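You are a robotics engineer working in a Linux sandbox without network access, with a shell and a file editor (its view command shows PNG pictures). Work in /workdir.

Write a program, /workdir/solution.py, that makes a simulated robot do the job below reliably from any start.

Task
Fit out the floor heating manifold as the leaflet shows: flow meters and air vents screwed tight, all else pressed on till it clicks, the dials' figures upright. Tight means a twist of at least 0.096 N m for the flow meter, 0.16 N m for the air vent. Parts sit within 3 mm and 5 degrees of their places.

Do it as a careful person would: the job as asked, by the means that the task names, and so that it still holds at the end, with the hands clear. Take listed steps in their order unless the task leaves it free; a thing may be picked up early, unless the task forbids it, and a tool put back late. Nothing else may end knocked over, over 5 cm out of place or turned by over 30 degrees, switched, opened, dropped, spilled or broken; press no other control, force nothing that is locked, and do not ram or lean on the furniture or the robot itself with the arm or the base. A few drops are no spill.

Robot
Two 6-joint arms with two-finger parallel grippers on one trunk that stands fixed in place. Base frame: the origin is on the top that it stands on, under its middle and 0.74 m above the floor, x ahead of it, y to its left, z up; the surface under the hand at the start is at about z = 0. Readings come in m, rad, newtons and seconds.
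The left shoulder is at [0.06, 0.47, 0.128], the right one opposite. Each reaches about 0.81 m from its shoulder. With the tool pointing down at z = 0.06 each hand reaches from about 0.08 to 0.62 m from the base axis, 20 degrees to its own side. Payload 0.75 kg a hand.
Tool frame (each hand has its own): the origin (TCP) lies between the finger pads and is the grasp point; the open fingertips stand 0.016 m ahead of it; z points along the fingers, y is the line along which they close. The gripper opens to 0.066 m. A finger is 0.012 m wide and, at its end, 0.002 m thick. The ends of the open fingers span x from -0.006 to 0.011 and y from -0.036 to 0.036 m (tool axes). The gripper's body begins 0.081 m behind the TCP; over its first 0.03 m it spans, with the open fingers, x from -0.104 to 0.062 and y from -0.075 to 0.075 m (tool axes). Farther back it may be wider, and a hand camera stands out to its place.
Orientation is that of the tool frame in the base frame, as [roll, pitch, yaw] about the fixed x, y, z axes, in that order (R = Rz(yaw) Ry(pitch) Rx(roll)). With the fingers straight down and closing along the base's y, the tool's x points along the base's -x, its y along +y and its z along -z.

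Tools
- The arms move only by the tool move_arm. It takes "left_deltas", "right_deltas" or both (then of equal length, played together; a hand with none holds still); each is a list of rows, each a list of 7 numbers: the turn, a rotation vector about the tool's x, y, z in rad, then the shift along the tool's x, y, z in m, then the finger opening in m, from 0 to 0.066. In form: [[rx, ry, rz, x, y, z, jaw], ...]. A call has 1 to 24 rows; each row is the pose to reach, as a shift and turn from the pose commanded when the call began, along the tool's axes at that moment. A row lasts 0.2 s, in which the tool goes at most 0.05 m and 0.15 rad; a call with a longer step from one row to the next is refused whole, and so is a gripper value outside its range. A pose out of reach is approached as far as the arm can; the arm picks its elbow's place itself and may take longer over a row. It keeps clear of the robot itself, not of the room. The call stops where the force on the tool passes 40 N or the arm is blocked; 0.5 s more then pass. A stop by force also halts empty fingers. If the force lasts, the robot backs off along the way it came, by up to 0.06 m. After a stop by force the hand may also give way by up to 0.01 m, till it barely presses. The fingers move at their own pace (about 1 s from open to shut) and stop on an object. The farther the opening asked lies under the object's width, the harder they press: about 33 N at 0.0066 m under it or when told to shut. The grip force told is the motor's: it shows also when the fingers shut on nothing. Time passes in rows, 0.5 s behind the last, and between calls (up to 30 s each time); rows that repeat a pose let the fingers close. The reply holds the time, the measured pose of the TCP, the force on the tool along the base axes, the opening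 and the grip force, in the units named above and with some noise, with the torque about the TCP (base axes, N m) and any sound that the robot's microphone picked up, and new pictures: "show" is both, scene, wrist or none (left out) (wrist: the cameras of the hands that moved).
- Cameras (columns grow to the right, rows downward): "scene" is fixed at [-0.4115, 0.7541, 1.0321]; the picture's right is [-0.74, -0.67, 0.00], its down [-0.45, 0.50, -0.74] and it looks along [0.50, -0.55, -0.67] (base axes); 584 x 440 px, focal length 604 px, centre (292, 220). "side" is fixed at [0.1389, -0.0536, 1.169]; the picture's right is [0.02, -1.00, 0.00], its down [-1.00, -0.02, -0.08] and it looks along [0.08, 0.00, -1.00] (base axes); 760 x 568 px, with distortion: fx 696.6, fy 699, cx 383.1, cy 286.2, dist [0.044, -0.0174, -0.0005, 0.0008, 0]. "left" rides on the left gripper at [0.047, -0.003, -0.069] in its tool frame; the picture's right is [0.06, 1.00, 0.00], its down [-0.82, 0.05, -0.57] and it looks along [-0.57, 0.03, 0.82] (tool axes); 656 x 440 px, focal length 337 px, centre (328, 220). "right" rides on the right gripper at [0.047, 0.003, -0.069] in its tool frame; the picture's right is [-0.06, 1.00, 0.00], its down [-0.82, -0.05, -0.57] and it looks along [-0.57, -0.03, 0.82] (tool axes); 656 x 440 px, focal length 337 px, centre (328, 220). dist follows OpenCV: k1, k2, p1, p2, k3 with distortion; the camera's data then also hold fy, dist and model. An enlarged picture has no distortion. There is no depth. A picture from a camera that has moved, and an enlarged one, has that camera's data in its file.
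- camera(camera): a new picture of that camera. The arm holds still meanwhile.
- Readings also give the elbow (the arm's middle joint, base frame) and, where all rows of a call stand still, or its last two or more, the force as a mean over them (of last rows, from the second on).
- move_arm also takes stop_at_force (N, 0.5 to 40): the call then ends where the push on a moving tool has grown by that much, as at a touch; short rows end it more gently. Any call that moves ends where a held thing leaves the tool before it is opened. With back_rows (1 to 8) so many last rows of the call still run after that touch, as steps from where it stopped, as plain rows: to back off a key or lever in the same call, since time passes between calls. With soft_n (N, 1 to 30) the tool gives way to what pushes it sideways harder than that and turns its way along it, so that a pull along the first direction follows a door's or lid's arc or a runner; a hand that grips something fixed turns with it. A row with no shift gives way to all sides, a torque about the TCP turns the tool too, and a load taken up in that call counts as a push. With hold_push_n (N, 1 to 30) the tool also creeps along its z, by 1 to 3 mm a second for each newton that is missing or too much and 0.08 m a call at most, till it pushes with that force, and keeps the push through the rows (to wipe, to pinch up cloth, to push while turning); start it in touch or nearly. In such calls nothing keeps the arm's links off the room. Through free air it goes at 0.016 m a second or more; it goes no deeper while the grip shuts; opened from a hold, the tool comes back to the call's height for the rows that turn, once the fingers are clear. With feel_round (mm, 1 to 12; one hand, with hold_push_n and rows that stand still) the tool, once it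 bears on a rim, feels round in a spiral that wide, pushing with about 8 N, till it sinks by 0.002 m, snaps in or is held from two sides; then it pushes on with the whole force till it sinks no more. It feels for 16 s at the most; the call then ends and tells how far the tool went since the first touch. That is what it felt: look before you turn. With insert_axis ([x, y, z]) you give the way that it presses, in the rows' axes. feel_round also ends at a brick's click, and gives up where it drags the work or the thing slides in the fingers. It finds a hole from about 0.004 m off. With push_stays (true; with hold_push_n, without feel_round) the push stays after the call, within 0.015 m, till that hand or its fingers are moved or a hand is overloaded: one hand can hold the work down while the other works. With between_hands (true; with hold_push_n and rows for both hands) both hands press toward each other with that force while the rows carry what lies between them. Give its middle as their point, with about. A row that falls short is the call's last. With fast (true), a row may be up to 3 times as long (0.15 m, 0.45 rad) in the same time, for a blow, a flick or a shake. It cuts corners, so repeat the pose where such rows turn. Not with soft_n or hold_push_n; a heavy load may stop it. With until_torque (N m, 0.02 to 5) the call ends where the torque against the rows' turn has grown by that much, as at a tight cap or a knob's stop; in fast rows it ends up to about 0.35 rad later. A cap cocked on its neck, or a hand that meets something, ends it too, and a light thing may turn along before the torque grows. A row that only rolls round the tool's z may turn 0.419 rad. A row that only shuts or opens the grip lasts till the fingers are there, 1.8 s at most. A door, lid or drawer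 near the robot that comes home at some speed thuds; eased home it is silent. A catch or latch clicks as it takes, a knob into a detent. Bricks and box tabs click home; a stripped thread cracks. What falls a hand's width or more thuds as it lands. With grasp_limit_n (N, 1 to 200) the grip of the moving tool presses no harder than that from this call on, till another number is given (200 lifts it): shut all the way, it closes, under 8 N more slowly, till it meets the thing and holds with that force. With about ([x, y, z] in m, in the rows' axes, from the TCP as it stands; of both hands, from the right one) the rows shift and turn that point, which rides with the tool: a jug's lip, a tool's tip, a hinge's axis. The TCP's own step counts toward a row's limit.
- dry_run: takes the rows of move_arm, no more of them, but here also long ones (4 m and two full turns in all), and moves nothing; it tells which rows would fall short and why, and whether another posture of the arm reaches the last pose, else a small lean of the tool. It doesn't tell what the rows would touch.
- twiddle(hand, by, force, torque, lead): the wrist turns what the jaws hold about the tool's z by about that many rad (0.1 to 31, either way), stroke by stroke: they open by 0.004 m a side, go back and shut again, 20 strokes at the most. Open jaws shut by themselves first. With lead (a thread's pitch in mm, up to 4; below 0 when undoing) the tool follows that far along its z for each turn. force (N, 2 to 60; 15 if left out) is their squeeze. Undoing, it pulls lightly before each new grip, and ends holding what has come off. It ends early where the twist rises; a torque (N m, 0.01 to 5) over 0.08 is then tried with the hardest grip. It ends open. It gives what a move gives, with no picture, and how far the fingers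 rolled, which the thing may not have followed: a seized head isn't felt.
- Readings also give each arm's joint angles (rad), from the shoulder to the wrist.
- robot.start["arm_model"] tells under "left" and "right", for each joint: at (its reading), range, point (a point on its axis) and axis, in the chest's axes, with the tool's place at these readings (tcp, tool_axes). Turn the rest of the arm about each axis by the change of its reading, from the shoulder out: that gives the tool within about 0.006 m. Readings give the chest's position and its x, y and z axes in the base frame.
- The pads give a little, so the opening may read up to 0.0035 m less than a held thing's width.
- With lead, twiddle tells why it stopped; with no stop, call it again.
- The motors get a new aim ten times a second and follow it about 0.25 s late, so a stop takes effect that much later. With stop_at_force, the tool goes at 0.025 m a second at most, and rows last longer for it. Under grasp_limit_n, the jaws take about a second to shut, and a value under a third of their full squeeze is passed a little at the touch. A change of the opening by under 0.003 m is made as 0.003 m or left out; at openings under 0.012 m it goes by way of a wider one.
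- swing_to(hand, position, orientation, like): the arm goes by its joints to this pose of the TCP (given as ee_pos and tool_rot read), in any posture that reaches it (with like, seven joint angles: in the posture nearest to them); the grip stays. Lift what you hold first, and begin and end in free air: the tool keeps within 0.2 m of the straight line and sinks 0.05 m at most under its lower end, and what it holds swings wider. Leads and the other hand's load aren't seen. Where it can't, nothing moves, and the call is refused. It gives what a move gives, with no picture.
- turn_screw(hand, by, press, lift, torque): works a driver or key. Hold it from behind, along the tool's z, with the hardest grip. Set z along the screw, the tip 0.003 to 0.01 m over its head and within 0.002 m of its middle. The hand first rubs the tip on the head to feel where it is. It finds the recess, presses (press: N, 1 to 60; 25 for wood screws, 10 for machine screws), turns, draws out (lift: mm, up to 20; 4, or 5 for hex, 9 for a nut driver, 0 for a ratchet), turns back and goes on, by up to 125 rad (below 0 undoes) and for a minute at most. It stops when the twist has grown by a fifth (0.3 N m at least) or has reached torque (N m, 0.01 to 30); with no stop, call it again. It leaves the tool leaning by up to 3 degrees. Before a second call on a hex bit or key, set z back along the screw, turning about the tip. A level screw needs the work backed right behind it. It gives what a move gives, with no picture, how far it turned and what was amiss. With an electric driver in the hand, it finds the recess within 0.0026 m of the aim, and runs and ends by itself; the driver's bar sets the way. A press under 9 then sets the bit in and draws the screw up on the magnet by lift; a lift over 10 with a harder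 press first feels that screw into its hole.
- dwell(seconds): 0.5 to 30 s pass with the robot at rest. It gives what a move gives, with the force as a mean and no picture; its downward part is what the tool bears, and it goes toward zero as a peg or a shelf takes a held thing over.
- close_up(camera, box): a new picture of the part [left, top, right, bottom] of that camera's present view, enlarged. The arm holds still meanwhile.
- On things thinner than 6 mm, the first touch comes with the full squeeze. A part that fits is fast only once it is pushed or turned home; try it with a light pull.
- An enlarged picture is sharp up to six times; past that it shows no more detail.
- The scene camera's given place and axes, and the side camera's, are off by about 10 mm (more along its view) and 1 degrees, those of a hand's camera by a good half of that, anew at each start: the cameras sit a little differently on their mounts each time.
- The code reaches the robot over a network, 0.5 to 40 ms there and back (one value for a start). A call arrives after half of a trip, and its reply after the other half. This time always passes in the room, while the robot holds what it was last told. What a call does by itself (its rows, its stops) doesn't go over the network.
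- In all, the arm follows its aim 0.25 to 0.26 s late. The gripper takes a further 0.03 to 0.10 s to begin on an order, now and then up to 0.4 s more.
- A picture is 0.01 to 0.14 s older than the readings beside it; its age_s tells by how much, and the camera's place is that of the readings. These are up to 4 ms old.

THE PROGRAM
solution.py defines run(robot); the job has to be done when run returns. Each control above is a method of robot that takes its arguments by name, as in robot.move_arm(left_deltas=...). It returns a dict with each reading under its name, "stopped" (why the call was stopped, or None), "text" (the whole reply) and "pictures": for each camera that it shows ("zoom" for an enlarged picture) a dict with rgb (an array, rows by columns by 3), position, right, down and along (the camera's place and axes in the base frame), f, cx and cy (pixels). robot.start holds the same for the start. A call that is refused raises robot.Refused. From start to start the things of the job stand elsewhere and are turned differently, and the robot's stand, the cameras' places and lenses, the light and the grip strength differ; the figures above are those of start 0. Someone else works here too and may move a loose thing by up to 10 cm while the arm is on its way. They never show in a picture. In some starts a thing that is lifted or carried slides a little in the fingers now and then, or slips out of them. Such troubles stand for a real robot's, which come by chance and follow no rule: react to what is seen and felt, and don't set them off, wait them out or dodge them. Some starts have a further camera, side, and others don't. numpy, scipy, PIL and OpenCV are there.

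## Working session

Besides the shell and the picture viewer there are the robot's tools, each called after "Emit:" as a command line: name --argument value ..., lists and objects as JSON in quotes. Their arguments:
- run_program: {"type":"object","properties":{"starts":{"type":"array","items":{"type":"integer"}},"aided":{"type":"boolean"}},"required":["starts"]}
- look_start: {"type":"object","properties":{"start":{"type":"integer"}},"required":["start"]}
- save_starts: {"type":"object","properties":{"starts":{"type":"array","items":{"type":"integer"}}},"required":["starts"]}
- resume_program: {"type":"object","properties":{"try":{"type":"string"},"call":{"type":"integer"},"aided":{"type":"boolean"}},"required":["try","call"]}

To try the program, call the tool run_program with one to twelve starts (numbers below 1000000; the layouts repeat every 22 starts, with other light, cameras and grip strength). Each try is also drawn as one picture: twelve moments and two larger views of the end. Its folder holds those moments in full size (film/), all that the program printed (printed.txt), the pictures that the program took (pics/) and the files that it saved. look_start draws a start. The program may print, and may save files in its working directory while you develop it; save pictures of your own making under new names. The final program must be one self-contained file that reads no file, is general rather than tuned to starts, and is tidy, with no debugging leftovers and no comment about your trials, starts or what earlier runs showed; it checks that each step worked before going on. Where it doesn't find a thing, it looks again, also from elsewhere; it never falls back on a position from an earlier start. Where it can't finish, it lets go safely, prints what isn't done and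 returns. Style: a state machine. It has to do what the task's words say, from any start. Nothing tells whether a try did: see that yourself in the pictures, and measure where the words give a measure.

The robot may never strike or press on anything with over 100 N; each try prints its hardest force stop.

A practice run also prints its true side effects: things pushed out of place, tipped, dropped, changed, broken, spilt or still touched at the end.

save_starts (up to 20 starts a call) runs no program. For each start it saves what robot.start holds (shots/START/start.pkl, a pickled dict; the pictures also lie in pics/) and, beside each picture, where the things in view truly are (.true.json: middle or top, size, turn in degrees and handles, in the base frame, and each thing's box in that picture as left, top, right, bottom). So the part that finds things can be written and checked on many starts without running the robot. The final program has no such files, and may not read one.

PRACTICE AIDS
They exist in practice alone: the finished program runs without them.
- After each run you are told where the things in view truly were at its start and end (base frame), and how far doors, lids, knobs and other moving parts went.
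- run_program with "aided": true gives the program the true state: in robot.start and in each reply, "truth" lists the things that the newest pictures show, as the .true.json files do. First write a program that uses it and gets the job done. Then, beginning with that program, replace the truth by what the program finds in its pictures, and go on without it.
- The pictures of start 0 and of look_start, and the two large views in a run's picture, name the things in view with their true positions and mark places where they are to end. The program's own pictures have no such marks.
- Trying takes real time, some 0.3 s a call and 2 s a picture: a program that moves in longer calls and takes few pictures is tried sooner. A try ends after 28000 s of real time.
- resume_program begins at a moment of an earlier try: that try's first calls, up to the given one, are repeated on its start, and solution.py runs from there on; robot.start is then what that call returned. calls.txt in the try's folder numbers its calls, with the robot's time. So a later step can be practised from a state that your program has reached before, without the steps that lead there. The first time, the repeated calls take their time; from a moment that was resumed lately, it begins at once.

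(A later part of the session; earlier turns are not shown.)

```bash
cd /workdir && cat src/g_arm.py src/h_room.py
```

```text
# ---------------------------------------------------------------- moving an arm

COMPLIANCE = np.array([2.2, 2.2, 2.2, 13, 8, 20]) * 1e-3  # rad per N m
REST = np.array([0.0, -0.3, 1.6, 0, 1.85, 0])


class Mishap(Exception):
    """A move that could not be made, or that did not end as it should."""


def joint_lag(hand, q, way):
    """How far the command has to lead each joint against sag and friction, moving this way (-1 to 1)."""
    upper, fore, tool = links(hand, q)
    wrist = fore(FOREARM * Z)
    masses = ((0.8, (upper.p + fore.p) / 2), (0.7, (fore.p + wrist) / 2), (1.0, wrist + tool.R @ [-0.01, 0, 0.07]))
    joints = ((upper.p, Z, 0), (upper.p, upper.R[:, 1], 0), (fore.p, fore.R[:, 1], 1), (wrist, fore.axis, 2),
              (wrist, fore.R @ about_z(q[3])[:, 1], 2), (wrist, tool.axis, 2))
    load = np.array([sum(9.8 * mass * (axis[1] * (centre - point)[0] - axis[0] * (centre - point)[1])
                         for mass, centre in masses[first:]) for point, axis, first in joints])
    friction = 1e-3 * (np.array([1.8, 2.8, 3, 3.5, 4.3, 4]) + 1.5 * np.abs(load))
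    return way * friction - COMPLIANCE * load - np.array([0, 0.0021, 0, 0, 0, 0])


class Arm:
    """One arm, moved by its joints so that their friction and give can be allowed for."""

    def __init__(self, robot, hand, calibration):
        self.robot, self.hand, self.calibration = robot, hand, calibration
        self.grip, self.width, self.clicked = JAW_OPEN, 0, False
        self.take(robot.start)
        self.aim, self.in_step = self.q + joint_lag(hand, self.q, 0), False

    def take(self, reply):
        self.q = read_joints(reply, self.hand)
        self.jaw = reply[f"{self.hand}_opening"]
        self.force = np.array(reply[f"{self.hand}_ft_force"])
        self.twist = -np.array(reply[f"{self.hand}_ft_torque"]) @ read_pose(reply, self.hand).axis
        self.clicked |= any(line.startswith("heard") and "snap" in line for line in reply.get("text", "").splitlines())

    @property
    def tool(self):
        return self.calibration.tool(self.hand, self.q)

    @property
    def at_rest(self):
        return np.abs(self.q - REST)[:3].max() < 0.2

    @property
    def holding(self):
        return self.grip == 0 and abs(self.jaw - self.width + 2 * MM) < 5.5 * MM

    def solids(self, q):
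        upper, fore, tool = (self.calibration.bench().inv @ link for link in links(self.hand, q))
        return (placed([box(-45, 100, -45, 45, 0, 340)], upper) + placed([post(0, 0, 48, 0, 340)], fore)
                + placed([box(-125, 63, -76, 76, -200, -70), box(-26, 31, -60, 60, -70, 16)], tool))

    def joints(self, pose):
        return self.calibration.joints(self.hand, pose)

    def reach(self, pose, near):
        q = self.joints(pose)
        if q is None or np.abs(q - near).max() > 1:
            raise Mishap("a pose is out of reach")
        return q

    def command(self, control, **arguments):
        try:
            reply = control(**arguments)
        except self.robot.Refused as refusal:
            raise Mishap(f"refused: {refusal}") from None
        self.take(reply)
        if reply["stopped"] or "out of reach" in reply["text"]:
            self.aim, self.in_step = self.q, False
            raise Mishap(f"stopped: {reply['stopped']}" if reply["stopped"] else "a pose is out of reach")

    def swing(self, q):
        """Goes to a posture by an absolute command, after which the aim is known exactly."""
        aim = q + joint_lag(self.hand, q, np.tanh((q - self.q) / 0.02))
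        pose = forward(self.hand, aim)
        self.command(self.robot.swing_to, hand=self.hand, position=pose.p.tolist(),
                     orientation=Rotation.from_matrix(pose.R).as_euler("xyz").tolist(),
                     like=np.insert(aim * joint_signs(self.hand), 2, 0).tolist())
        self.aim, self.in_step = aim, True

    def send(self, aims, **options):
        """Plays these joint aims, a row each."""
        for batch in np.array_split(np.array(aims), math.ceil(len(aims) / 24)):
            start = forward(self.hand, self.aim).inv
            steps = [start @ forward(self.hand, aim) for aim in batch]
            rows = np.array([[*turn_vector(step.R), *step.p, min(self.grip, JAW_OPEN)] for step in steps])
            self.command(self.robot.move_arm, **{f"{self.hand}_deltas": rows.tolist()}, **options)
            self.aim = batch[-1]
            if np.abs(self.aim - self.q).max() > 0.15:
                self.aim, self.in_step = self.q, False
                raise Mishap("the arm fell short")

    def play(self, aims, step, spin=0.135):
        """Passes through these aims in rows of about this step and spin, and gives the arm a row to catch up."""
        way = np.array([self.aim, *aims])
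        way = np.concatenate([way[:1]] + [np.linspace(a, b, 2 + int(np.abs(b - a).max() / 0.1))[1:]
                                          for a, b in zip(way, way[1:])])
        poses = [forward(self.hand, aim) for aim in way]
        twists = np.array([a.twist_to(b) for a, b in zip(poses, poses[1:])])
        rows = np.max([norm(twists[:, :3]) / spin, norm(twists[:, 3:]) / step,
                       np.abs(np.diff(way[:, :5], axis=0)).max(1) / 0.17], 0)
        rows = np.r_[0, np.cumsum(rows + 1e-6)]
        moments = np.r_[np.linspace(0, rows[-1], 1 + math.ceil(rows[-1]))[1:], rows[-1]]
        aims = np.array([np.interp(moments, rows, joint) for joint in way.T]).T
        self.send(aims, **({"fast": True} if spin > 0.15 else {}))

    def follow(self, path, step=0.045, spin=0.135, way=0, lead=0):
        """Moves through these postures. way: how the joints that stay still are to lean on their friction."""
        aims, before = [], self.q
        for q in path:
            way = np.clip(way + (q - before) / 0.004, -1, 1)
            lag = joint_lag(self.hand, q, way) + lead
            aims += [before + lag, q + lag]
            before = q
        self.play(aims, step, spin)

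    def bearing_down(self, point, force):
        """The way and the lead with which the hand presses straight down through a point with about this force."""
        slopes = jacobian(lambda angles: self.calibration.tool(self.hand, angles), self.q)
        sinking = np.linalg.solve(slopes, np.r_[0, 0, 0, -3 * MM * Z])
        wrench = np.r_[np.cross(point - self.tool.p, -force * Z), -force * Z]
        return {"way": np.clip(sinking / 0.004, -1, 1), "lead": COMPLIANCE * (slopes.T @ wrench)}

    def line(self, goal, step=0.02, within=None):
        """Moves the tool straight to a pose, and then corrects it till it is within so much of it."""
        start, path = self.tool, [self.q]
        count = 1 + int(norm(goal.p - start.p) / 0.015 + norm(start.twist_to(goal)[:3]) / 0.15)
        for k in range(count):
            path.append(self.reach(start.toward(goal, (k + 1) / count), path[-1]))
        self.follow(path[1:], step)
        for _ in range(4 if within else 0):
            if norm((goal.p - self.tool.p) * (1, 1, 0.4)) > within:
                self.nudge(path[-1])

    def nudge(self, q):
        """A small correction: joints that have to turn back first take up their friction."""
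        need, lag = q - self.q, self.aim - self.q
        edge = joint_lag(self.hand, q, 0.85 * np.sign(need))
        self.play([np.where(np.abs(need) < 0.0012, self.aim, q + np.where(need * (edge - lag) > 0, edge, lag))], 2.5 * MM)

    def press(self, tool, point, force):
        q, bearing = self.reach(tool, self.q), self.bearing_down(point, force)
        self.play([q + joint_lag(self.hand, q, bearing["way"]) + bearing["lead"]], 3 * MM)

    def relax(self):
        """Stops pressing."""
        self.play([self.q + joint_lag(self.hand, self.q, 0)], 0.03)

    def settle(self):
        self.send([self.aim])

        self.grip = opening
        self.settle()

    def pinch(self, width):
        """Shuts the fingers on something this wide."""
        self.width = width
        self.set_grip(0)
        self.check_hold()

    def check_hold(self):
        if not self.holding:
            raise Mishap("the part is not in the grip")


# ---------------------------------------------------------------- what is known of the room

@dataclass(eq=False)
class Seat:
    """A place on the manifold. The heights are those of the lower end of its part."""
    name: str
    kind: Kind
    spot: np.ndarray
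    home: float          # when it is fitted
    entered: float       # when it rests in the seat, not yet pressed or screwed
    gate: float          # when it stands on the seat's rim
    mouth: float         # when it is just free of the seat
    torque: float = 0.0  # the twist that makes it tight, if it is screwed
    filled: bool = False
    fast: bool = False   # whether its part was heard to click or felt to be tight
    done: bool = False
    tries: int = 0
    turned: float = 0.0

    def at(self, height, spin=0.0):
        return Pose(self.spot + height * Z, about_z(spin))

    @property
    def part(self):
        return Part(self.kind, self.at(self.home if self.fast else self.entered))


def leaflet_seats():
    """All seats, in the order of the leaflet's steps."""
    def seat(where, kind, x, y, home, travel, gate, mouth=None, torque=0.0):
        heights = np.array([home, home + travel, gate, mouth or gate]) * MM
        return Seat(f"{kind.name} {where}", kind, np.array([x, y, 0]) * MM, *heights, torque)

    circuits = list(enumerate(CIRCUITS_Y, 1))
    bars = list(zip(("on the flow bar", "on the return bar"), BARS, (RED_DIAL, BLUE_DIAL)))
    return [*(seat(n, METER, FLOW_X, y, PORT_TOP - 10, 4.5, PORT_TOP, torque=0.096) for n, y in circuits),
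            *(seat(n, COLLAR, FLOW_X, y, PORT_TOP, 2, PORT_TOP + 12, PORT_TOP + 53) for n, y in circuits),
            *(seat(bar, VENT, x, VENT_Y, level + VENT_RISE - 10, 4.5, level + VENT_RISE, torque=0.16)
              for bar, (x, level, _), _ in bars),
            *(seat(n, RING, RETURN_X, y, VALVE_SHOULDER, 2, VALVE_TOP) for n, y in circuits),
            *(seat(n, ACTUATOR, RETURN_X, y, VALVE_SHOULDER + 4, 2, VALVE_SHOULDER + 12) for n, y in circuits),
            *(seat(bar, kind, x, POCKET_Y, level + POCKET_RISE - 19.5, 2, level + POCKET_RISE)
              for bar, (x, level, _), kind in bars)]


class Room:
    """The arms, the seats, the loose parts and the part in the hand, all in the manifold's frame."""

    def __init__(self, robot):
        self.robot, self.calibration = robot, Calibration(robot.start)
        self.arms = [Arm(robot, hand, self.calibration) for hand in HANDS]
        self.seats, self.loose = leaflet_seats(), []
        self.leaflet = Pose(0.2 * X)
        self.held = self.taken = None  # a part as last seen and as first seen, in the axes of the tool that holds it
        self.cells = np.array([(x, y, 0.015) for x in np.arange(-0.46, 0.48, 0.025) for y in np.arange(-0.8, 0.86, 0.025)])
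        self.cells[Solids(BENCH_SOLIDS[:2]).gaps(self.cells).min(0) < 0, 2] += BLOCK_TOP * MM
        self.interest = np.zeros(len(self.cells))
        self.sighted = set()  # the hands whose fingers have been found in their pictures
        for arm in self.arms:
            self.sight_fingers(arm, robot.start["pictures"][arm.hand])

    def on_table(self, points):
        x, y, _ = np.moveaxis(self.calibration.bench()(points), -1, 0)
        return (x > -0.1) & (x < 0.74) & (y > -0.72) & (y < 0.56)

    @property
    def fixtures(self):
        return BENCH_SOLIDS + placed(ROOM_SOLIDS, self.calibration.bench().inv) + placed(LEAFLET_SOLIDS, self.leaflet)

    def standing(self, arm):
        """The solids that are no parts, as they are to this arm."""
        return self.fixtures + [solid for other in self.arms if other is not arm for solid in other.solids(other.q)]

    def part_solids(self, without=()):
        return ([solid for seat in self.seats if seat.filled and seat not in without for solid in seat.part.solids]
                + [solid for part in self.loose if part not in without for solid in part.solids])

    def space(self, arm, *without):
        """The room for an arm to move in, without these parts and seats, the other arm being at rest."""
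        resting = [solid for other in self.arms if other is not arm for solid in other.solids(REST)]
        return Space(arm, self.fixtures + resting + self.part_solids(without))

    def sight_fingers(self, arm, picture):
        """Finds how the camera sits on the hand from where it sees the fingers."""
        mount_at, pivot = functools.partial(self.calibration.mount, arm.hand), np.zeros(3)
        view, spread = View(picture, mount_at()), self.calibration.spread(mount_at, pivot)
        fit = max((view.locate(finger_edges(arm.jaw).placed, Pose(depth * MM * Z), pivot, spread, 80, scales=(0.97, 1, 1.03))
                   for depth in range(-18, 19, 6)), key=lambda fit: fit.share)
        if fit.share > 0.8:
            self.calibration.absorb(mount_at, pivot, fit)
            self.sighted.add(arm.hand)

    def look(self, arm):
        """A new view from this hand. What it shows of the manifold corrects the calibration."""
        arm.settle()
        picture = self.robot.camera(camera=arm.hand)["pictures"][arm.hand]
        if arm.hand not in self.sighted and not self.held:
            self.sight_fingers(arm, picture)
        self.calibration.move_to(arm.hand, arm.q)
        view = View(picture, self.calibration.camera(arm.hand, arm.q))
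        for hull in finger_hulls(arm.jaw):
            view.hide(arm.tool(hull), 3)
        fingers = view.hidden.copy()
        if self.held:
            view.hide((arm.tool @ self.held.pose)(self.held.kind.shape.hull), 8)
        self.anchor(arm, view)
        view.camera, view.hidden = self.calibration.camera(arm.hand, arm.q), fingers
        return view

    def anchor(self, arm, view):
        """Finds the manifold in a view: where the calibration expects it, or else farther off."""
        camera_at = functools.partial(self.calibration.camera, arm.hand, arm.q)
        edges_at, pivot = functools.partial(self.landmarks, arm, view.camera.p), view.camera(0.2 * Z)
        covariance = self.calibration.covariance
        for _ in range(2):
            spread = self.calibration.spread(camera_at, pivot)
            reach = 3 * norm(spread[3:]).max() * view.f / 0.2
            if reach > 14:
                steps = (-1, 0, 1) if reach > 120 else (0,)
                starts = [Pose(np.array([x, y, 0]) * norm(spread[3:])) for x in steps for y in steps]
                fit = max((view.locate(edges_at, start, pivot, spread, min(reach, 140), turns=(-0.08, 0, 0.08),
                                       scales=(0.93, 1, 1.07), shrink=3) for start in starts), key=lambda fit: fit.worth)
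            else:
                fit = view.fit(edges_at, Pose(), pivot, spread, (10, 3))
            view.anchored = fit.count > (300 if reach > 60 else 100) and fit.share > (0.72 if reach > 20 else 0.58)
            if view.anchored:
                return self.calibration.absorb(camera_at, pivot, fit)
            if fit.count < 100:
                break
            self.calibration.loosen(arm.hand)
        self.calibration.covariance = covariance

    def landmarks(self, arm, eye, pose):
        """The edges of the manifold and of the parts fitted to it."""
        local = pose.inv(eye)
        edges = Edges.join([bench_edges(local), *(seat.kind.shape.edges(seat.part.pose, local, 2.5 * MM)
                                                  for seat in self.seats if seat.done)])
        return edges[~Solids(self.standing(arm) + self.part_solids()).covers(edges.point, local)].placed(pose)

    def finder(self, arm, view):
        return Finder(view, self.standing(arm) + self.part_solids(self.loose), self.on_table)

    def missing(self, kind):
        """How many parts of this kind are not accounted for."""
        return (kind.count - sum(seat.filled for seat in self.seats if seat.kind is kind)
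                - sum(part.kind is kind for part in self.loose))

    def scan(self, arm, view):
        """Brings the list of loose parts up to date with a view."""
        finder = self.finder(arm, view)
        for part in sorted(self.loose, key=lambda part: norm(part.middle - finder.eye)):
            in_sight = finder.colour_match(part)[0] * well_seen(part.middle, finder.eye)
            found = finder.again(part) if in_sight > 0.35 else None
            if found:
                finder.claim(found)
                if found.doubt < 1.5 * part.doubt or norm(found.middle - part.middle) > 12 * MM:
                    part.pose, part.doubt = found.pose, found.doubt
                part.merit = max(part.merit, found.merit)
            elif in_sight > 0.75 and norm(part.middle - finder.eye) < 0.4:
                self.lose(part)
        kinds = [kind for kind in KINDS if not all(seat.filled for seat in self.seats if seat.kind is kind)]
        for found in finder.new_parts(kinds):
            twins = [part for part in self.loose if norm((part.middle - found.middle)[:2]) < 16 * MM + part.doubt / 2]
            if all(found.doubt < twin.doubt for twin in twins):
                self.loose = [part for part in self.loose if part not in twins] + [found]
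        seen = self.sees(view, finder.standing, self.cells)
        self.interest[seen] *= np.where(norm(self.cells[seen] - finder.eye) < 0.4, 0.03, 0.3)

    def lose(self, part):
        """Strikes a part off the list and marks the table round it as worth a look."""
        self.loose = [other for other in self.loose if other is not part]
        self.wonder(part.middle)

    def wonder(self, point=None):
        """Makes the table near this point worth a look, or else all of it."""
        open_ground = self.on_table(self.cells) & (Solids(self.fixtures[2:]).gaps(self.cells).min(0) > 0.01)
        if point is None:
            x, y, z = self.calibration.bench()(self.cells).T
            worth = np.where((x > 0) & (y < 0.48) & (y > -0.63) & (z < BLOCK_TOP * MM), 1, 0.25)
        else:
            worth = 8 * np.exp(-(norm((self.cells - point)[:, :2]) / 0.11) ** 2)
        self.interest = np.maximum(self.interest, worth * open_ground)

    @staticmethod
    def sees(view, solids, points):
        """Which of these points a view shows well enough to find a part there."""
        seen = well_seen(points, view.camera.p)
        for shift in (X, -X, Y, -Y):
            seen &= view.shows(view.project(points + 0.018 * shift))
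        seen[seen] = ~solids.covers(points[seen], view.camera.p)
        return seen

    def vantage(self, arms, centre, distance, points, weights):
        """The arm and the posture from which most of these weighted points can be seen, or None."""
        best = (0, None, None)
        keep = (weights > 0.02 * weights.max()) & (norm(points - centre) < 0.4)
        for arm in arms:
            solids = Solids(self.fixtures + self.part_solids(self.loose))
            view = View(self.robot.start["pictures"][arm.hand], self.calibration.mount(arm.hand))
            for hull in finger_hulls(JAW_OPEN):
                view.hide(hull)

            def worth(camera):
                view.camera = camera
                return weights[keep] @ self.sees(view, solids, points[keep])

            value, q = self.space(arm).vantage(centre, distance, worth)
            value *= 0.7 if arm.at_rest else 1
            if value > best[0]:
                best = (value, arm, q)
        return best[1:] if best[0] else None

    def next_vantage(self):
        """Where to look next for loose parts."""
        while self.interest.max() > 0.01:
            near = norm(self.cells[:, None, :2] - self.cells[None, self.interest > 0.01, :2]) < 0.13
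            centre = self.cells[((near @ self.interest[self.interest > 0.01]) * self.interest ** 0.25).argmax()]
            found = (self.vantage(self.arms, centre, 0.33, self.cells, self.interest)
                     or self.vantage(self.arms, centre, 0.22, self.cells, self.interest))
            self.interest[norm(self.cells - centre) < 0.06] *= 0.4 if found else 0
            if found:
                return found
        return None

    def sight_held(self, arm, view):
        """Finds how the part lies in the fingers: as first seen, unless it has slid. Tells whether it was seen."""
        shape = self.held.kind.shape

        def locate(part, sizes, reach, **options):
            pose, spread = arm.tool @ part.pose, np.diag(np.r_[np.array(sizes[:3]) * DEG, np.array(sizes[3:]) * MM])
            return view.locate(lambda there: shape.edges(there, view.camera.p), pose, pose(shape.middle),
                               np.kron(np.eye(2), arm.tool.R) @ spread, reach, **options)

        sure = self.taken.doubt == 0
        fit = locate(self.taken, (0.4, 0.4, 0.4, 0.3, 0.3, 0.3) if sure else (0.7, 0.7, 0.7, 2, 0.6, 2), 4 if sure else 16)
        slid = locate(self.held, (1.5, 8, 1.5, 5, 0.8, 5), 50, turns=(-0.3, -0.15, 0, 0.15, 0.3), scales=(0.88, 1, 1.13))
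        lead = -0.02 if self.taken.doubt > 5 * MM else 0.13 if slid.share > 0.7 else 0.25
        if slid.share > fit.share + lead:
            fit, sure = slid, False
        if fit.share < 0.4:
            return False
        self.held.pose = arm.tool.inv @ fit.pose
        if not sure:
            self.taken = Part(self.held.kind, self.held.pose)
        return True

    def sight_seated(self, arm, view, seat):
        """The pose of the part in a seat, or None if it is not seen there."""
        others = Solids(self.standing(arm) + self.part_solids([seat]))

        def edges_at(pose):
            edges = seat.kind.shape.edges(pose, view.camera.p)
            return edges[~others.covers(edges.point, view.camera.p)]

        spread = np.diag([2 * DEG, 2 * DEG, 0.01 * DEG, 0.6 * MM, 0.6 * MM, 3 * MM])
        fit = view.locate(edges_at, seat.part.pose, seat.part.pose.p, spread, 16)
        return fit.pose if fit.share > 0.45 else None
```

```bash
cd /workdir && cat src/a_base.py src/c_bench.py src/c_parts.py
```

```text
import contextlib
import dataclasses
import enum
import functools
import itertools
import math
from dataclasses import dataclass

import cv2
import numpy as np
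from scipy.spatial.transform import Rotation

cv2.setNumThreads(1)

MM = 0.001
DEG, TURN = np.pi / 180, 2 * np.pi
X, Y, Z = np.eye(3)


# ---------------------------------------------------------------- geometry

def norm(v):
    return np.linalg.norm(v, axis=-1)


def unit(v):
    return v / np.maximum(norm(v), 1e-12)[..., None]


def turn(vector):
    return cv2.Rodrigues(np.asarray(vector, float))[0]


def about_y(angle):
    c, s = math.cos(angle), math.sin(angle)
    return np.array([[c, 0, s], [0, 1, 0], [-s, 0, c]])


def about_z(angle):
    c, s = math.cos(angle), math.sin(angle)
    return np.array([[c, -s, 0], [s, c, 0], [0, 0, 1]])


def turn_vector(matrix):
    return Rotation.from_matrix(matrix).as_rotvec()


def angle_between(a, b):
    return np.arccos(np.clip(unit(a) @ unit(b), -1, 1))


def turn_onto(a, b):
    """The shortest turn that takes direction a to direction b."""
    axis = np.cross(a, b)
    if norm(axis) < 1e-9:
        axis = np.cross(a, X if abs(a[0]) < 0.9 else Y)
    return turn(unit(axis) * angle_between(a, b))


def heading(angle):
    return np.array([np.cos(angle), np.sin(angle), 0.0])


def wrap(angle):
    return (angle + np.pi) % (2 * np.pi) - np.pi


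class Pose:
    """A rigid transform. pose @ pose chains two, pose(points) maps points."""

    def __init__(self, p=(0, 0, 0), R=None):
        self.p = np.array(p, float)
        self.R = np.eye(3) if R is None else R

    def __matmul__(self, other):
        return Pose(self(other.p), self.R @ other.R)

    def __call__(self, points):
        return np.asarray(points) @ self.R.T + self.p

    @property
    def inv(self):
        return Pose(-self.p @ self.R, self.R.T)

    @property
    def axis(self):
        return self.R[:, 2]

    def shifted(self, shift):
        return Pose(self.p + shift, self.R)

    def turned(self, vector, pivot):
        R = turn(vector)
        return Pose(pivot + R @ (self.p - pivot), R @ self.R)

    def twisted(self, twist, pivot):
        return self.turned(twist[:3], pivot).shifted(twist[3:])

    def twist_to(self, other):
        return np.r_[turn_vector(other.R @ self.R.T), other.p - self.p]

    def toward(self, other, share):
        return self.twisted(self.twist_to(other) * share, self.p)


# ---------------------------------------------------------------- the manifold and its block
# In mm from the middle of the manifold's board at table height, x ahead and y to the left.

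BOARD_TOP, BOARD_HALF = 17.4, (95, 195)
BLOCK_TOP, BLOCK_X, BLOCK_Y = 22.4, (-105, 155), (237.6, 354)
BLOCK_HOLES = [(-80 + 70 * i, y, radius) for y, radii in ((260, (8.5,) * 4), (332, (7.5, 7.5, 4.5, 4.5)))
               for i, radius in enumerate(radii)]
CIRCUITS_Y, POCKET_Y, VENT_Y = (75, 25, -25, -75), 138, -135
FLOW_X, RETURN_X = 50, -50
BARS = ((FLOW_X, 85.4, "red"), (RETURN_X, 70.4, "blue"))  # x, height of the middle, colour
PORT_TOP, VALVE_SHOULDER, VALVE_TOP = 112.4, 98, 108.4
POCKET_RISE, VENT_RISE = 35.8, 27  # over the middle of their bar


def socket(radius, bottom, top, bore, footed=False):
    foot = [(radius + 1, bottom, None)] * footed
    return Lathe(*foot, (radius, bottom, "brass"), (radius, top - 1, "brass"), (radius - 1, top, "brass"),
                 (bore + 1, top, "brass", "bright"), (bore, top - 1, "dark", "bright"), (bore, top - 9, None),
                 step=2.5 * MM)


def bench_shapes():
    port = socket(17, 101.6, PORT_TOP, 8.3, footed=True)
    valve = Lathe((20, 86.1, None), (18.7, 86.1, "brass"), (18.7, VALVE_SHOULDER, "brass"),
                  (14.8, VALVE_SHOULDER, "brass"), (14.8, VALVE_TOP - 1.2, "brass"), (13.6, VALVE_TOP, "brass"),
                  (0, VALVE_TOP, None), step=2.5 * MM)
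    shapes = [(shape, Pose([x * MM, y * MM, 0]))
              for y in CIRCUITS_Y for shape, x in ((port, FLOW_X), (valve, RETURN_X))]
    for x, level, colour in BARS:
        cap = Lathe((15.2, 171, colour), (15.2, 181.3, colour), (0, 181.3, None), step=2.5 * MM)
        shapes += [(socket(8.6, level + 18, level + POCKET_RISE, 4.4), Pose([x * MM, POCKET_Y * MM, 0])),
                   (socket(13.2, level + 17, level + VENT_RISE, 7.3), Pose([x * MM, VENT_Y * MM, 0])),
                   (cap, Pose([x * MM, 0, level * MM], turn(-X * np.pi / 2)))]
    for x, y, radius in BLOCK_HOLES:
        hole = Lathe((radius + 1, BLOCK_TOP, "wood"), (radius, BLOCK_TOP, "dark", "bright"),
                     (radius, BLOCK_TOP - 5, None), step=2.5 * MM)
        shapes.append((hole, Pose([x * MM, y * MM, 0])))
    return shapes


def bench_solids():
    boxes = [(-BOARD_HALF[0], BOARD_HALF[0], -BOARD_HALF[1], BOARD_HALF[1], -20, BOARD_TOP),
             (*BLOCK_X, *BLOCK_Y, -20, BLOCK_TOP),
             *((-84, 84, y - 10, y + 10, 0, BOARD_TOP + 2) for y in (-100, 100))]
    posts = [post for y in CIRCUITS_Y for post in ((FLOW_X, y, 17, 101, PORT_TOP - 1),
                                                   (RETURN_X, y, 18.7, 86, VALVE_SHOULDER),
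                                                   (RETURN_X, y, 14.8, VALVE_SHOULDER, VALVE_TOP - 1))]
    for x, level, _ in BARS:
        boxes += [(x - 15.5, x + 15.5, -112, 112, level - 16, level + 15.5),
                  (x - 17, x + 17, 112, 169, level - 18, level + 17),
                  (x - 12, x + 12, 169, 180.5, level - 12, level + 12),
                  (x - 16, x + 16, -161, -112, level - 17, level + 16),
                  (x - 11, x + 11, -86, 86, level - 40, level - 16)]
        boxes += [(x - 12, x + 12, y - 8, y + 8, 0, level - 16) for y in (-100, 100)]
        posts += [(x, POCKET_Y, 8.6, level, level + POCKET_RISE - 1), (x, VENT_Y, 13.2, level, level + VENT_RISE - 1)]
    return [box(*sizes) for sizes in boxes] + [post(*sizes) for sizes in posts]


BENCH_SHAPES, BENCH_SOLIDS = bench_shapes(), bench_solids()
BENCH = Solids(BENCH_SOLIDS)
BENCH_CAPS = [place(shape.hull) for shape, place in BENCH_SHAPES if shape.skin[0] in ("red", "blue")]


def bench_edges(eye):
    """The edges of manifold, board and block that face an eye."""
    pieces = [shape.edges(place, eye) for shape, place in BENCH_SHAPES]
    pieces.append(rectangle_edges(BOARD_TOP * MM * Z, BOARD_HALF[0] * MM * X, BOARD_HALF[1] * MM * Y, "bright", 8 * MM))
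    block = rectangle_edges(np.array([np.mean(BLOCK_X), np.mean(BLOCK_Y), BLOCK_TOP]) * MM,
                            np.ptp(BLOCK_X) / 2 * MM * X, np.ptp(BLOCK_Y) / 2 * MM * Y, "wood", 8 * MM)
    pieces.append(block[((eye - block.point) * block.out).sum(1) < 0])
    for x, level, colour in BARS:
        if eye[0] < (x - 36) * MM:
            label = np.array([x - 16.3, 0, level]) * MM
            pieces.append(rectangle_edges(label, 25 * MM * Y, 6.2 * MM * Z, colour, 3 * MM))
    return Edges.join(pieces)


# The leaflet is an A3 sheet that leans back. Its frame has its origin under the middle of its lower edge.
LEAFLET_HALF = np.array([210, 148.5]) * MM
LEAFLET_SHEET = Pose(R=turn(30 * DEG * Y)) @ Pose(LEAFLET_HALF[1] * Z)
LEAFLET_SOLIDS = placed([box(-4, 10, -215, 215, -152, 153)], LEAFLET_SHEET) + [box(30, 150, -215, 215, 0, 50)]
LEAFLET_BORDER = rectangle_edges(np.zeros(3), LEAFLET_HALF[0] * Y, LEAFLET_HALF[1] * Z, "bright", 16 * MM).placed(LEAFLET_SHEET)

# In the robot's frame: the wall, the mast and the feet of the arms.
ROOM_SOLIDS = [box(755, 900, -1500, 1500, 0, 1000), post(0, 0, 50, 0, 70),
               *placed([post(0, 0, 32, 0, 900)], Pose(0.06 * Z, turn(-30 * DEG * Y))),
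               *(solid for y in (-470, 470) for solid in (post(60, y, 105, 0, 22), post(60, y, 62, 0, 180),
                                                          box(-160, 0, y - 60, y + 60, 0, 110)))]
# The robot lets no hand into these zones round its own body, going by the joints' readings.
KEEP_OUT = Solids([*placed([post(0, 0, 66, 0, 900)], Pose(0.06 * Z, turn(-30 * DEG * Y))),
                   *(post(x, foot + y, 71, -40, 84) for foot in (-470, 470)
                     for x, y in ((99, 26), (99, 0), (99, -26), (72, 26), (72, -26), (45, 39), (45, -39)))])


# ---------------------------------------------------------------- the loose parts

DOWN = np.diag([-1.0, 1.0, -1.0])
JAW_OPEN, PLAY = 66 * MM, 8 * MM


@dataclass(eq=False)
class Grip:
    pose: Pose  # of the tool in the part's frame
    width: float

    @property
    def opening(self):
        return min(self.width + PLAY, JAW_OPEN)

    def tool(self, pose, spin):
        return pose @ Pose(R=about_z(spin)) @ self.pose


@dataclass(eq=False)
class Kind:
    name: str
    shape: Lathe
    rests: tuple   # the tilts of its axis at which it can lie on a top, in degrees
    count: int
    body: tuple    # cylinders that hold it: radius, bottom and top in mm
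    grips: list    # the best first
    rough: list    # further grips, only to get it out of a tight place
    two_way: bool = False  # whether it is the same upside down

    @property
    def width(self):
        return self.grips[0].width

    def at_rest(self, middle, tilt, bearing):
        """The part lying on the table at this tilt (degrees), with its middle over this point."""
        part = Part(self, Pose(R=about_z(bearing) @ about_y(tilt * DEG)))
        return Part(self, part.pose.shifted(np.r_[(middle - part.middle)[:2], -part.lowest]))


@dataclass(eq=False)
class Part:
    kind: Kind
    pose: Pose
    doubt: float = 0.0  # how far off the pose may be
    merit: float = 1.0  # how well it fitted the picture
    read: bool = False  # for a dial: whether the pose's x is known to be the top of its figures

    @property
    def middle(self):
        return self.pose(self.kind.shape.middle)

    @property
    def tilt(self):
        return angle_between(self.pose.axis, Z)

    @property
    def lowest(self):
        shape = self.kind.shape
        return self.pose.p[2] + (shape.z * np.cos(self.tilt) - shape.r * np.sin(self.tilt)).min()

    @property
    def on_seat(self):
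        return self.lowest > 0.07

    @property
    def propped(self):
        return np.abs(np.array(self.kind.rests) * DEG - self.tilt).min() > 0.5 * DEG

    @property
    def likelihood(self):
        """Parts seldom lie otherwise than in their first way, or elsewhere than on the table."""
        return 0.85 ** (int(abs(self.tilt - self.kind.rests[0] * DEG) > DEG) + int(self.lowest > 5 * MM))

    @property
    def solids(self):
        return placed([post(0, 0, *sizes) for sizes in self.kind.body], self.pose)


def grips(width, *rows, cants=(0,), offsets=(0,)):
    """Each row gives a height on the part's axis (mm), the tool's lean to either side about its
    closing line (degrees), and how far beyond the TCP that point lies between the fingers (mm).
    A cant tilts the closing line itself (degrees), an offset shifts the tool along it (mm)."""
    return [Grip(Pose(height * MM * Z, DOWN @ turn(cant * DEG * X) @ about_y(side * lean * DEG))
                 @ Pose(np.array([-2, offset, -depth]) * MM), width * MM)
            for cant in cants for offset in offsets for height, lean, depth in rows
            for side in ((-1, 1) if lean % 180 else (1,))]


def rim_grips(width, top):
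    """Shallow grips on the upper rim of a flat part."""
    return [grip for cant in (0, 10, -10, 20, -20) for lean in (0, 10, 22, 35, 48)
            for grip in grips(width, (top - 4.5 - width / 2 * math.sin(abs(cant) * DEG), lean, 16), cants=(cant,))]


END_TO_END = grips(62, (31, 0, 11), (31, 0, 13), cants=(90, -90))


def dial(colour):
    shape = Lathe((0, 0, "brass"), (3, 0, "brass"), (4, 2.3, "brass"), (4, 19.7, colour), (18.3, 19.7, colour),
                  (20, 21.3, colour), (20, 35, colour), (17.9, 35, "white"), (0, 35, None))
    return Kind(f"{colour} dial", shape, (0, 52, 90, 180), 1, ((4, 0, 20), (20, 20, 35)),
                grips(40, (28, 0, 6), (28, 15, 6), (28, 30, 6), (28, 45, 6), (28, 65, 6), (28, 135, 15), (28, 180, 12)),
                rim_grips(40, 35))


METER = Kind("flow meter",
             Lathe((0, 0, "brass"), (7.1, 0, "brass", "wood"), (7.8, 1, "brass"), (7.8, 10, "dark"), (11.8, 10, "dark"),
                   (11.8, 22, "dark"), (8, 26, "white"), (8, 60, "white"), (6.5, 62, "white"), (0, 62, None)),
             (95.5, 0), 4, ((8, 0, 9), (12, 9, 24), (8, 24, 62)),
             grips(16, (39, 60, 11), (39, 72, 10.5), (39, 50, 11.5), (39, 85, 9.5), (40, 40, 12), (39, 110, 10.5),
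                   (42, 0, 5), (42, 25, 6)),
             grips(16, *itertools.product((36, 52), (90, 70, 110, 50, 130), (12,)), offsets=(0, 2.5, -2.5)) + END_TO_END)
VENT = Kind("air vent",
            Lathe((0, 0, "brass"), (6.2, 0, "brass", "wood"), (6.9, 1, "brass"), (6.9, 10, "brass"), (11, 10, "brass"),
                  (15, 18, "brass"), (15, 38, "brass"), (15.5, 50, "brass"), (13, 53, "brass"), (4.5, 53, "dark"),
                  (4.5, 62, "dark"), (0, 62, None)),
            (89.5, 0), 2, ((7, 0, 9), (15.3, 11, 53), (4.5, 53, 62)),
            grips(30, (34, 60, 7), (34, 72, 7), (34, 50, 7), (34, 85, 7), (35, 40, 7), (34, 60, 11), (34, 75, 11),
                  (34, 110, 9), (35, 0, 5), (35, 25, 6)),
            grips(14, (1.5, 100, 11), (2, 115, 11), (2, 130, 11)) + END_TO_END)
COLLAR = Kind("locking collar",
              Lathe((12.7, 0, "red"), (16.2, 0, "red"), (16.2, 16, "red"), (12.7, 16, "red"), (12.7, 0, None)),
              (0, 90), 4, ((16.5, 0, 16),),
              grips(33, (2, 0, 16), (4, 15, 16), (5.8, 30, 16), (7, 42, 16), (8, 60, 10), (8, 90, 8)),
              rim_grips(33, 16), two_way=True)
RING = Kind("adapter ring",
            Lathe((15.4, 0, "dark"), (17.9, 0, "dark"), (17.9, 12, "dark"), (15.4, 12, "dark"), (15.4, 0, None)),
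            (0, 90), 4, ((18, 0, 12),),
            grips(36, (1.5, 0, 16), (3.5, 15, 16), (5.3, 30, 16), (6, 50, 11), (6, 90, 8)),
            rim_grips(36, 12), two_way=True)
ACTUATOR = Kind("valve actuator",
                Lathe((0, 9, "white"), (18, 9, "white"), (18, 0, "white"), (22.1, 0, "white"), (22.1, 11, "dark"),
                      (22.1, 13, "white"), (22.1, 42, "white"), (17, 48, "white"), (10, 48, "blue"), (10, 50.5, "blue"),
                      (9, 51.5, "blue"), (0, 51.5, None)),
                (0, 90, 180), 4, ((22, 0, 46), (12, 46, 52)),
                grips(44, (30, 0, 6), (30, 15, 6), (30, 30, 6), (30, 45, 6), (28, 62, 4), (26, 135, 6)),
                rim_grips(44, 40) + grips(44, *itertools.product((22,), (90, 70, 110, 160), (11,))))
DIALS = RED_DIAL, BLUE_DIAL = dial("red"), dial("blue")
KINDS = (METER, VENT, COLLAR, RING, ACTUATOR, RED_DIAL, BLUE_DIAL)
```

```bash
cd /workdir && cat src/f_plan.py src/i_choose.py
```

```text
# ---------------------------------------------------------------- keeping clear

def skin(x0, x1, y0, y1, z0, z1, step=16):
    """Points about a step apart on the faces of a box, from sizes in mm."""
    axes = [np.linspace(a, b, 2 + int((b - a) / step)) for a, b in ((x0, x1), (y0, y1), (z0, z1))]
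    points = np.stack(np.meshgrid(*axes), -1).reshape(-1, 3)
    return points[((points == (x0, y0, z0)) | (points == (x1, y1, z1))).any(1)] * MM


def finger_probes():
    """Points on the finger at +y when the grip is shut, and the room that each of them needs."""
    sections = np.array([[-68, -20, 22, 6, 27], [-52, -26, 31, 5.5, 27], [-30, -17, 20, 3.5, 20.3],
                         [0, -8, 13, 0.5, 7.2], [15.5, -5, 10, 0, 2.3]])
    points = []
    for z in (15.5, 11, 6, 0, -7, -15, -24, -34, -44, -54, -66):
        x0, x1, y0, y1 = (np.interp(z, sections[:, 0], column) for column in sections[:, 1:].T)
        points += [(x, y, z) for x in np.linspace(x0, x1, 4) for y in (y0, y1)]
    points = np.array(points) * MM
    return points, np.clip(-points[:, 2] * 0.05, 0, 3 * MM)


FINGER_PROBES, FINGER_ROOM = finger_probes()
BODY_PROBES = np.concatenate([skin(-22, 25, -76, 76, -102, -75), skin(26, 63, -10, 10, -98, -71),
                              skin(-125, -62, -25, 25, -138, -92, 22), skin(-55, -30, -20, 20, -110, -86, 30)])


AMPLE, GOOD, BEARABLE = 6 * MM, 2 * MM, -4 * MM  # ratings of a pose
STAND_OFF, LIFT, HOVER = 45 * MM, 35 * MM, 10 * MM
SPINS = np.arange(36) * 10 * DEG


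def backed(tool, distance):
    return tool.shifted(-distance * tool.axis)


@dataclass
class Strokes:
    """The poses and postures, one of the spins apart, through which a hand turns a screwed part."""
    arm: "Arm"
    tools: tuple
    postures: tuple
    lean: float

    @property
    def angle(self):
        return max(0, len(self.tools) - 1) * SPINS[1]

    @property
    def value(self):
        return self.angle / (1 + 0.6 * abs(self.lean) * self.angle)

    @property
    def path(self):
        """The postures less the first. An upright hand only rolls."""
        path = np.array(self.postures) - self.postures[0]
        return path if self.lean else path * np.eye(6)[5]

    @property
    def spin(self):
        return 0.135 if self.lean else 0.35


class Space:
    """The room as it is for one arm at one moment: what that arm reaches and what it keeps clear of."""

    def __init__(self, arm, solids):
        self.arm, self.solids = arm, Solids(solids)

    def posture(self, tool, spare=0.0):
        """The joint readings for this pose of the tool, or None if the arm has not that much to spare there."""
        q = self.arm.joints(tool)
        margin = np.array([0, 0, 0.5, 0, 0, 0]) + spare
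        if q is None or (q < JOINT_RANGE[0] + margin).any() or (q > JOINT_RANGE[1] - spare).any():
            return None
        return q

    def nearest_posture(self, tool):
        """The same for this pose, drawn toward the shoulder as far as needed."""
        inward = unit((self.arm.calibration.bench().inv(shoulder(self.arm.hand)) - tool.p) * (1, 1, 0))
        postures = (self.posture(tool.shifted(step * 0.015 * inward), 0.05) for step in range(12))
        return next((q for q in postures if q is not None), None)

    def clearance(self, q, jaw, enough, load=None):
        """The room round arm, hand and the balls (points in tool axes, radii) that stand for a held part.

        Room over the table counts fourfold, as its height is known best.
        """
        _, fore, tool = (self.arm.calibration.bench().inv @ link for link in
                         links(self.arm.hand, q + self.arm.calibration.offsets(self.arm.hand)))
        finger = FINGER_PROBES + jaw / 2 * Y
        fingers, finger_room = np.r_[finger, finger * (1, -1, 1)], np.r_[FINGER_ROOM, FINGER_ROOM]
        limbs = np.r_[fore(np.outer(np.linspace(0, FOREARM, 7), Z)), tool(np.outer((-0.135, -0.165), Z))]
        groups = [(tool(fingers), finger_room), (tool(BODY_PROBES), 4 * MM), (limbs, 48 * MM)]
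        if load is not None:
            groups.append((tool(load[0]), load[1]))
        least = KEEP_OUT.clearance(forward(self.arm.hand, q)(np.r_[fingers, BODY_PROBES]), 2 * MM, enough)
        for points, radii in groups:
            over_table = (points[:, 2] - radii).min()
            least = self.solids.clearance(points, radii, min(least, 4 * over_table))
            if least < -6 * MM:
                break
        return least

    def rate(self, tools, jaw, floor=-math.inf):
        """How good it is to pass through these poses: the least clearance, less a little for an awkward posture."""
        postures = [self.posture(tool, 0.09) for tool in tools]
        if any(q is None or np.abs(q - postures[0]).max() > 1.2 for q in postures):
            return -math.inf
        q = postures[0]
        awkward = MM * (0.5 * abs(q[3]) + 0.15 * abs(q[5]) + 4 * max(0, 0.95 - q[2]) + 4 * max(0, 0.6 - q[4])
                        + 8 * abs(tools[0].R[2, 1]))
        least = AMPLE
        for q in postures:
            if least - awkward > floor:
                least = self.clearance(q, jaw, least)
        return least - awkward

    def strokes(self, point, jaw):
        """The best clockwise stroke about the upright through a point: a long one, with little lean."""
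        best = Strokes(self.arm, [], [], 0)
        for lean in np.array([0, 12, -12, 22, -22, 32, -32, 42]) * DEG:
            grip = Pose(R=DOWN @ about_y(lean)) @ Pose(-6 * MM * Z)
            ring, run = [], []
            for spin in SPINS:
                tool = Pose(point, about_z(-spin)) @ grip
                q = self.posture(tool, 0.1)
                clear = q is not None and self.posture(backed(tool, STAND_OFF), 0.05) is not None
                ring.append((tool, q) if clear and self.clearance(q, jaw, 3 * MM) > 2 * MM else None)
            for stop in ring * 2:
                run = [] if not stop else run + [stop] if run and np.abs(stop[1] - run[-1][1]).max() < 0.6 else [stop]
                if len(run) > 3 and (strokes := Strokes(self.arm, *zip(*run), lean)).value > best.value:
                    best = strokes
            if best.angle > np.pi:
                break
        return best

    def vantage(self, centre, distance, worth):
        """The posture, among those that aim the camera at the centre, whose view is worth most, and that worth."""
        mount, best = self.arm.calibration.mount(self.arm.hand), (0, None)
        for yaw in np.arange(12) * np.pi / 6:
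            for tilt in np.array([17, 0, -18, 35]) * DEG:
                R = about_z(yaw) @ DOWN @ about_y(tilt)
                tool = Pose(centre - R @ mount(distance * unit(np.array([0, -0.3, 1]))), R)
                q = self.posture(tool, 0.1)
                if q is not None and tool.p[2] > 0.1:
                    effort = 1 + 0.06 * np.abs(q - self.arm.q).sum()
                    value = worth(tool @ mount) / effort
                    if value > best[0] and self.clearance(q, JAW_OPEN, 0.02) >= 0.02:
                        best = (value, q)
        return best

    def raised(self, q, height):
        tool = self.arm.calibration.tool(self.arm.hand, q)
        if tool.p[2] < height - 0.01:
            for inward in (0, 0.02, 0.05, 0.09):
                higher = self.posture(tool.shifted((height - tool.p[2]) * Z - inward * heading(q[0])))
                if higher is not None and np.abs(higher - q).max() < 1.2:
                    return [higher]
        return []

    def route(self, goal, jaw, load=None):
        """Postures through which the arm gets to the goal, or None if it finds no clear way."""
        start, room = self.arm.q, 20 * MM
        ends = [(forward(self.arm.hand, q).p, self.clearance(q, jaw, room, load)) for q in (start, goal)]
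        folded = [np.array([q[0], -0.3, 1.6, 0, 1.6, q[5]]) for q in (start, goal)]
        best, best_lack, lowest = None, 6 * MM, 0.12 if norm(ends[0][0] - ends[1][0]) > 0.05 else 0
        for height, middle in ((lowest, []), (0.2, []), (0.26, []), (0.32, []), (0.26, folded), (0, folded)):
            path = [*self.raised(start, height), *middle, *self.raised(goal, height), goal]
            lack = 0
            for q in dense([start, *path], 0.035):
                place = forward(self.arm.hand, q).p
                needed = min(room, *(there + 0.15 * norm(place - end) - 1 * MM for end, there in ends))
                lack = max(lack, needed - self.clearance(q, jaw, needed, load))
                if lack >= best_lack:
                    break
            if lack == 0:
                return path
            if lack < best_lack:
                best, best_lack = path, lack
        return best


def dense(path, step):
    """Postures along a path, no more than a step apart in any of the long joints, or thrice that in the wrist."""
    weights = np.array([1, 1, 1, 0.4, 0.4, 0.3])
    return np.concatenate([np.linspace(a, b, 2 + int((np.abs(b - a) * weights).max() / step))[1:]
                           for a, b in zip(path, path[1:])])


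# ---------------------------------------------------------------- choosing grips

def best_spin(rate, spins=SPINS):
    """The best rating and its spin. rate(spin, floor) may give up once it is under the floor."""
    best = (BEARABLE, None)
    for spin in spins:
        if (score := rate(spin, best[0])) > best[0]:
            best = (score, spin)
    return best


@dataclass
class Pick:
    arm: Arm
    part: Part
    grip: Grip
    spin: float
    score: float
    relay: bool = False  # whether the part is to be laid down and taken anew

    @property
    def tool(self):
        return self.grip.tool(self.part.pose, self.spin)


class Chooser:
    """Chooses arms, parts, grips and seats for one kind of part, in the room as it is now."""

    def __init__(self, room, kind, spoilt=()):
        """spoilt: picks that have failed, and that are the last resort."""
        self.room, self.kind, self.spoilt = room, kind, spoilt
        self.seats = [seat for seat in room.seats if seat.kind is kind and not seat.filled]
        self.space = functools.cache(room.space)
        self.seat_for = functools.cache(self.seat_for)

    def rate_visit(self, arm, part, tool, grip, floor):
        """How good this pose of the tool is for taking a loose part or laying it down."""
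        if tool.axis[2] > -0.45:
            return -math.inf
        return self.space(arm, part).rate([tool, backed(tool, STAND_OFF), tool.shifted(LIFT * Z)], grip.opening, floor)

    def rate_pick(self, arm, part, grip, spin, floor):
        tool = grip.tool(part.pose, spin)
        failures = sum(pick.arm is arm and norm(pick.tool.p - tool.p) < 0.01 and norm(pick.tool.twist_to(tool)[:3]) < 0.4
                       for pick in self.spoilt)
        return self.rate_visit(arm, part, tool, grip, floor) - 1.5 * MM * failures

    def rate_put(self, arm, seat, grip, spin, floor):
        tools = [grip.tool(seat.at(height), spin) for height in (seat.home, seat.mouth + HOVER)]
        return self.space(arm).rate([*tools, backed(tools[0], STAND_OFF)], grip.opening, floor)

    def seat_for(self, arm, grip, spins=tuple(SPINS)):
        """The rating, spin and seat for a part in this grip. Far seats come first, as near parts would bar the way."""
        home = self.room.calibration.bench().inv(shoulder(arm.hand))
        best = (BEARABLE, None, None)
        for seat in sorted(self.seats, key=lambda seat: seat.tries - norm(seat.spot - home)):
            score, spin = best_spin(functools.partial(self.rate_put, arm, seat, grip), spins)
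            if score > best[0]:
                best = (score, spin, seat)
            if best[0] > GOOD:
                break
        return best

    def candidates(self, parts, grips):
        pairs = [(arm, part) for arm in self.room.arms for part in parts]
        bench = self.room.calibration.bench()
        distance = {pair: norm(bench(pair[1].middle) - shoulder(pair[0].hand)) for pair in pairs}
        return [(*pair, grip) for grip in grips for pair in sorted(pairs, key=distance.get) if distance[pair] < 0.8]

    def direct(self, parts):
        """The best pick from which a part goes straight to a seat, or None."""
        best = None
        for arm, part, grip in self.candidates(parts, self.kind.grips):
            def rate(spin, floor):
                score = self.rate_pick(arm, part, grip, spin, floor)
                if part.read and score > floor:
                    return min(score, self.seat_for(arm, grip, (spin,))[0])
                return score

            if self.seat_for(arm, grip)[0] > (best.score if best else BEARABLE):
                score, spin = best_spin(rate)
                score = min(score, self.seat_for(arm, grip)[0])
                if score > (best.score + 0.5 * MM if best else BEARABLE):
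                    best = Pick(arm, part, grip, spin, score)
                if score > GOOD:
                    break
        return best

    def by_way_of_table(self, parts, grips):
        """The best pick from which a part can be laid down where a direct pick gets it, or None."""
        picks = []
        for arm, part, grip in self.candidates(parts, grips):
            score, spin = best_spin(functools.partial(self.rate_pick, arm, part, grip))
            if spin is not None:
                picks.append(Pick(arm, part, grip, spin, score, relay=True))
            if sum(pick.score > GOOD for pick in picks) >= 4:
                break
        picks.sort(key=lambda pick: -min(pick.score, GOOD))
        return next((pick for pick in picks[:8] if self.stage(pick.arm, pick.grip, pick.part)), None)

    def choose(self):
        parts = sorted((part for part in self.room.loose if part.kind is self.kind), key=lambda part: -part.merit)
        parts = [part for part in parts if part.on_seat] or parts[:len(parts) + self.room.missing(self.kind)]
        best = self.direct(parts)
        for grips in (self.kind.grips, self.kind.rough):
            if not best or best.score < 0.5 * MM:
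                relay = self.by_way_of_table(parts, grips)
                best = relay if relay and (not best or relay.score > best.score + 1.5 * MM) else best
        return best

    def free_spots(self, *without):
        """Open places on the table, those that both arms reach best first."""
        cells = self.room.cells[self.room.on_table(self.room.cells)]
        gaps = Solids(self.room.fixtures + self.room.part_solids(without)).gaps(cells).min(0)
        base = self.room.calibration.bench()(cells)
        cost = np.max([norm(base - shoulder(hand)) for hand in HANDS], 0) - 2 * np.minimum(gaps, 0.07)
        spots = []
        for k in np.argsort(cost):
            if gaps[k] > 0.04 and base[k, 0] > 0.05 and all(norm(cells[k] - spot) > 0.06 for spot in spots):
                spots.append(cells[k])
                yield cells[k]

    def stagings(self, arm, grip, part=None):
        """Ways to lay down a part in this grip: as the part lying there and the tool's pose."""
        tilts, read = [tilt for tilt in self.kind.rests if tilt < 180], (part or self.room.held).read
        for spot in itertools.islice(self.free_spots(part), 30):
            for tilt, lift in itertools.product(tilts, (1 * MM, 6 * MM)):
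                for bearing in np.arange(0, 360, 45 if tilt else 360) * DEG:
                    laid = self.kind.at_rest(spot, tilt, bearing)
                    tool_at = functools.partial(grip.tool, laid.pose.shifted(lift * Z))
                    score, spin = best_spin(lambda spin, floor: self.rate_visit(arm, part, tool_at(spin), grip, floor))
                    if score > 0:
                        yield Part(self.kind, laid.pose @ Pose(R=about_z(spin)), read=read), tool_at(spin)

    def stage(self, arm, grip, part=None):
        """The first of these from which a direct pick gets the part, or None."""
        for count, (laid, tool) in enumerate(itertools.islice(self.stagings(arm, grip, part), 24)):
            onward = self.direct([laid])
            if onward and onward.score > (GOOD if count < 8 else 0):
                return laid, tool
        return None
```

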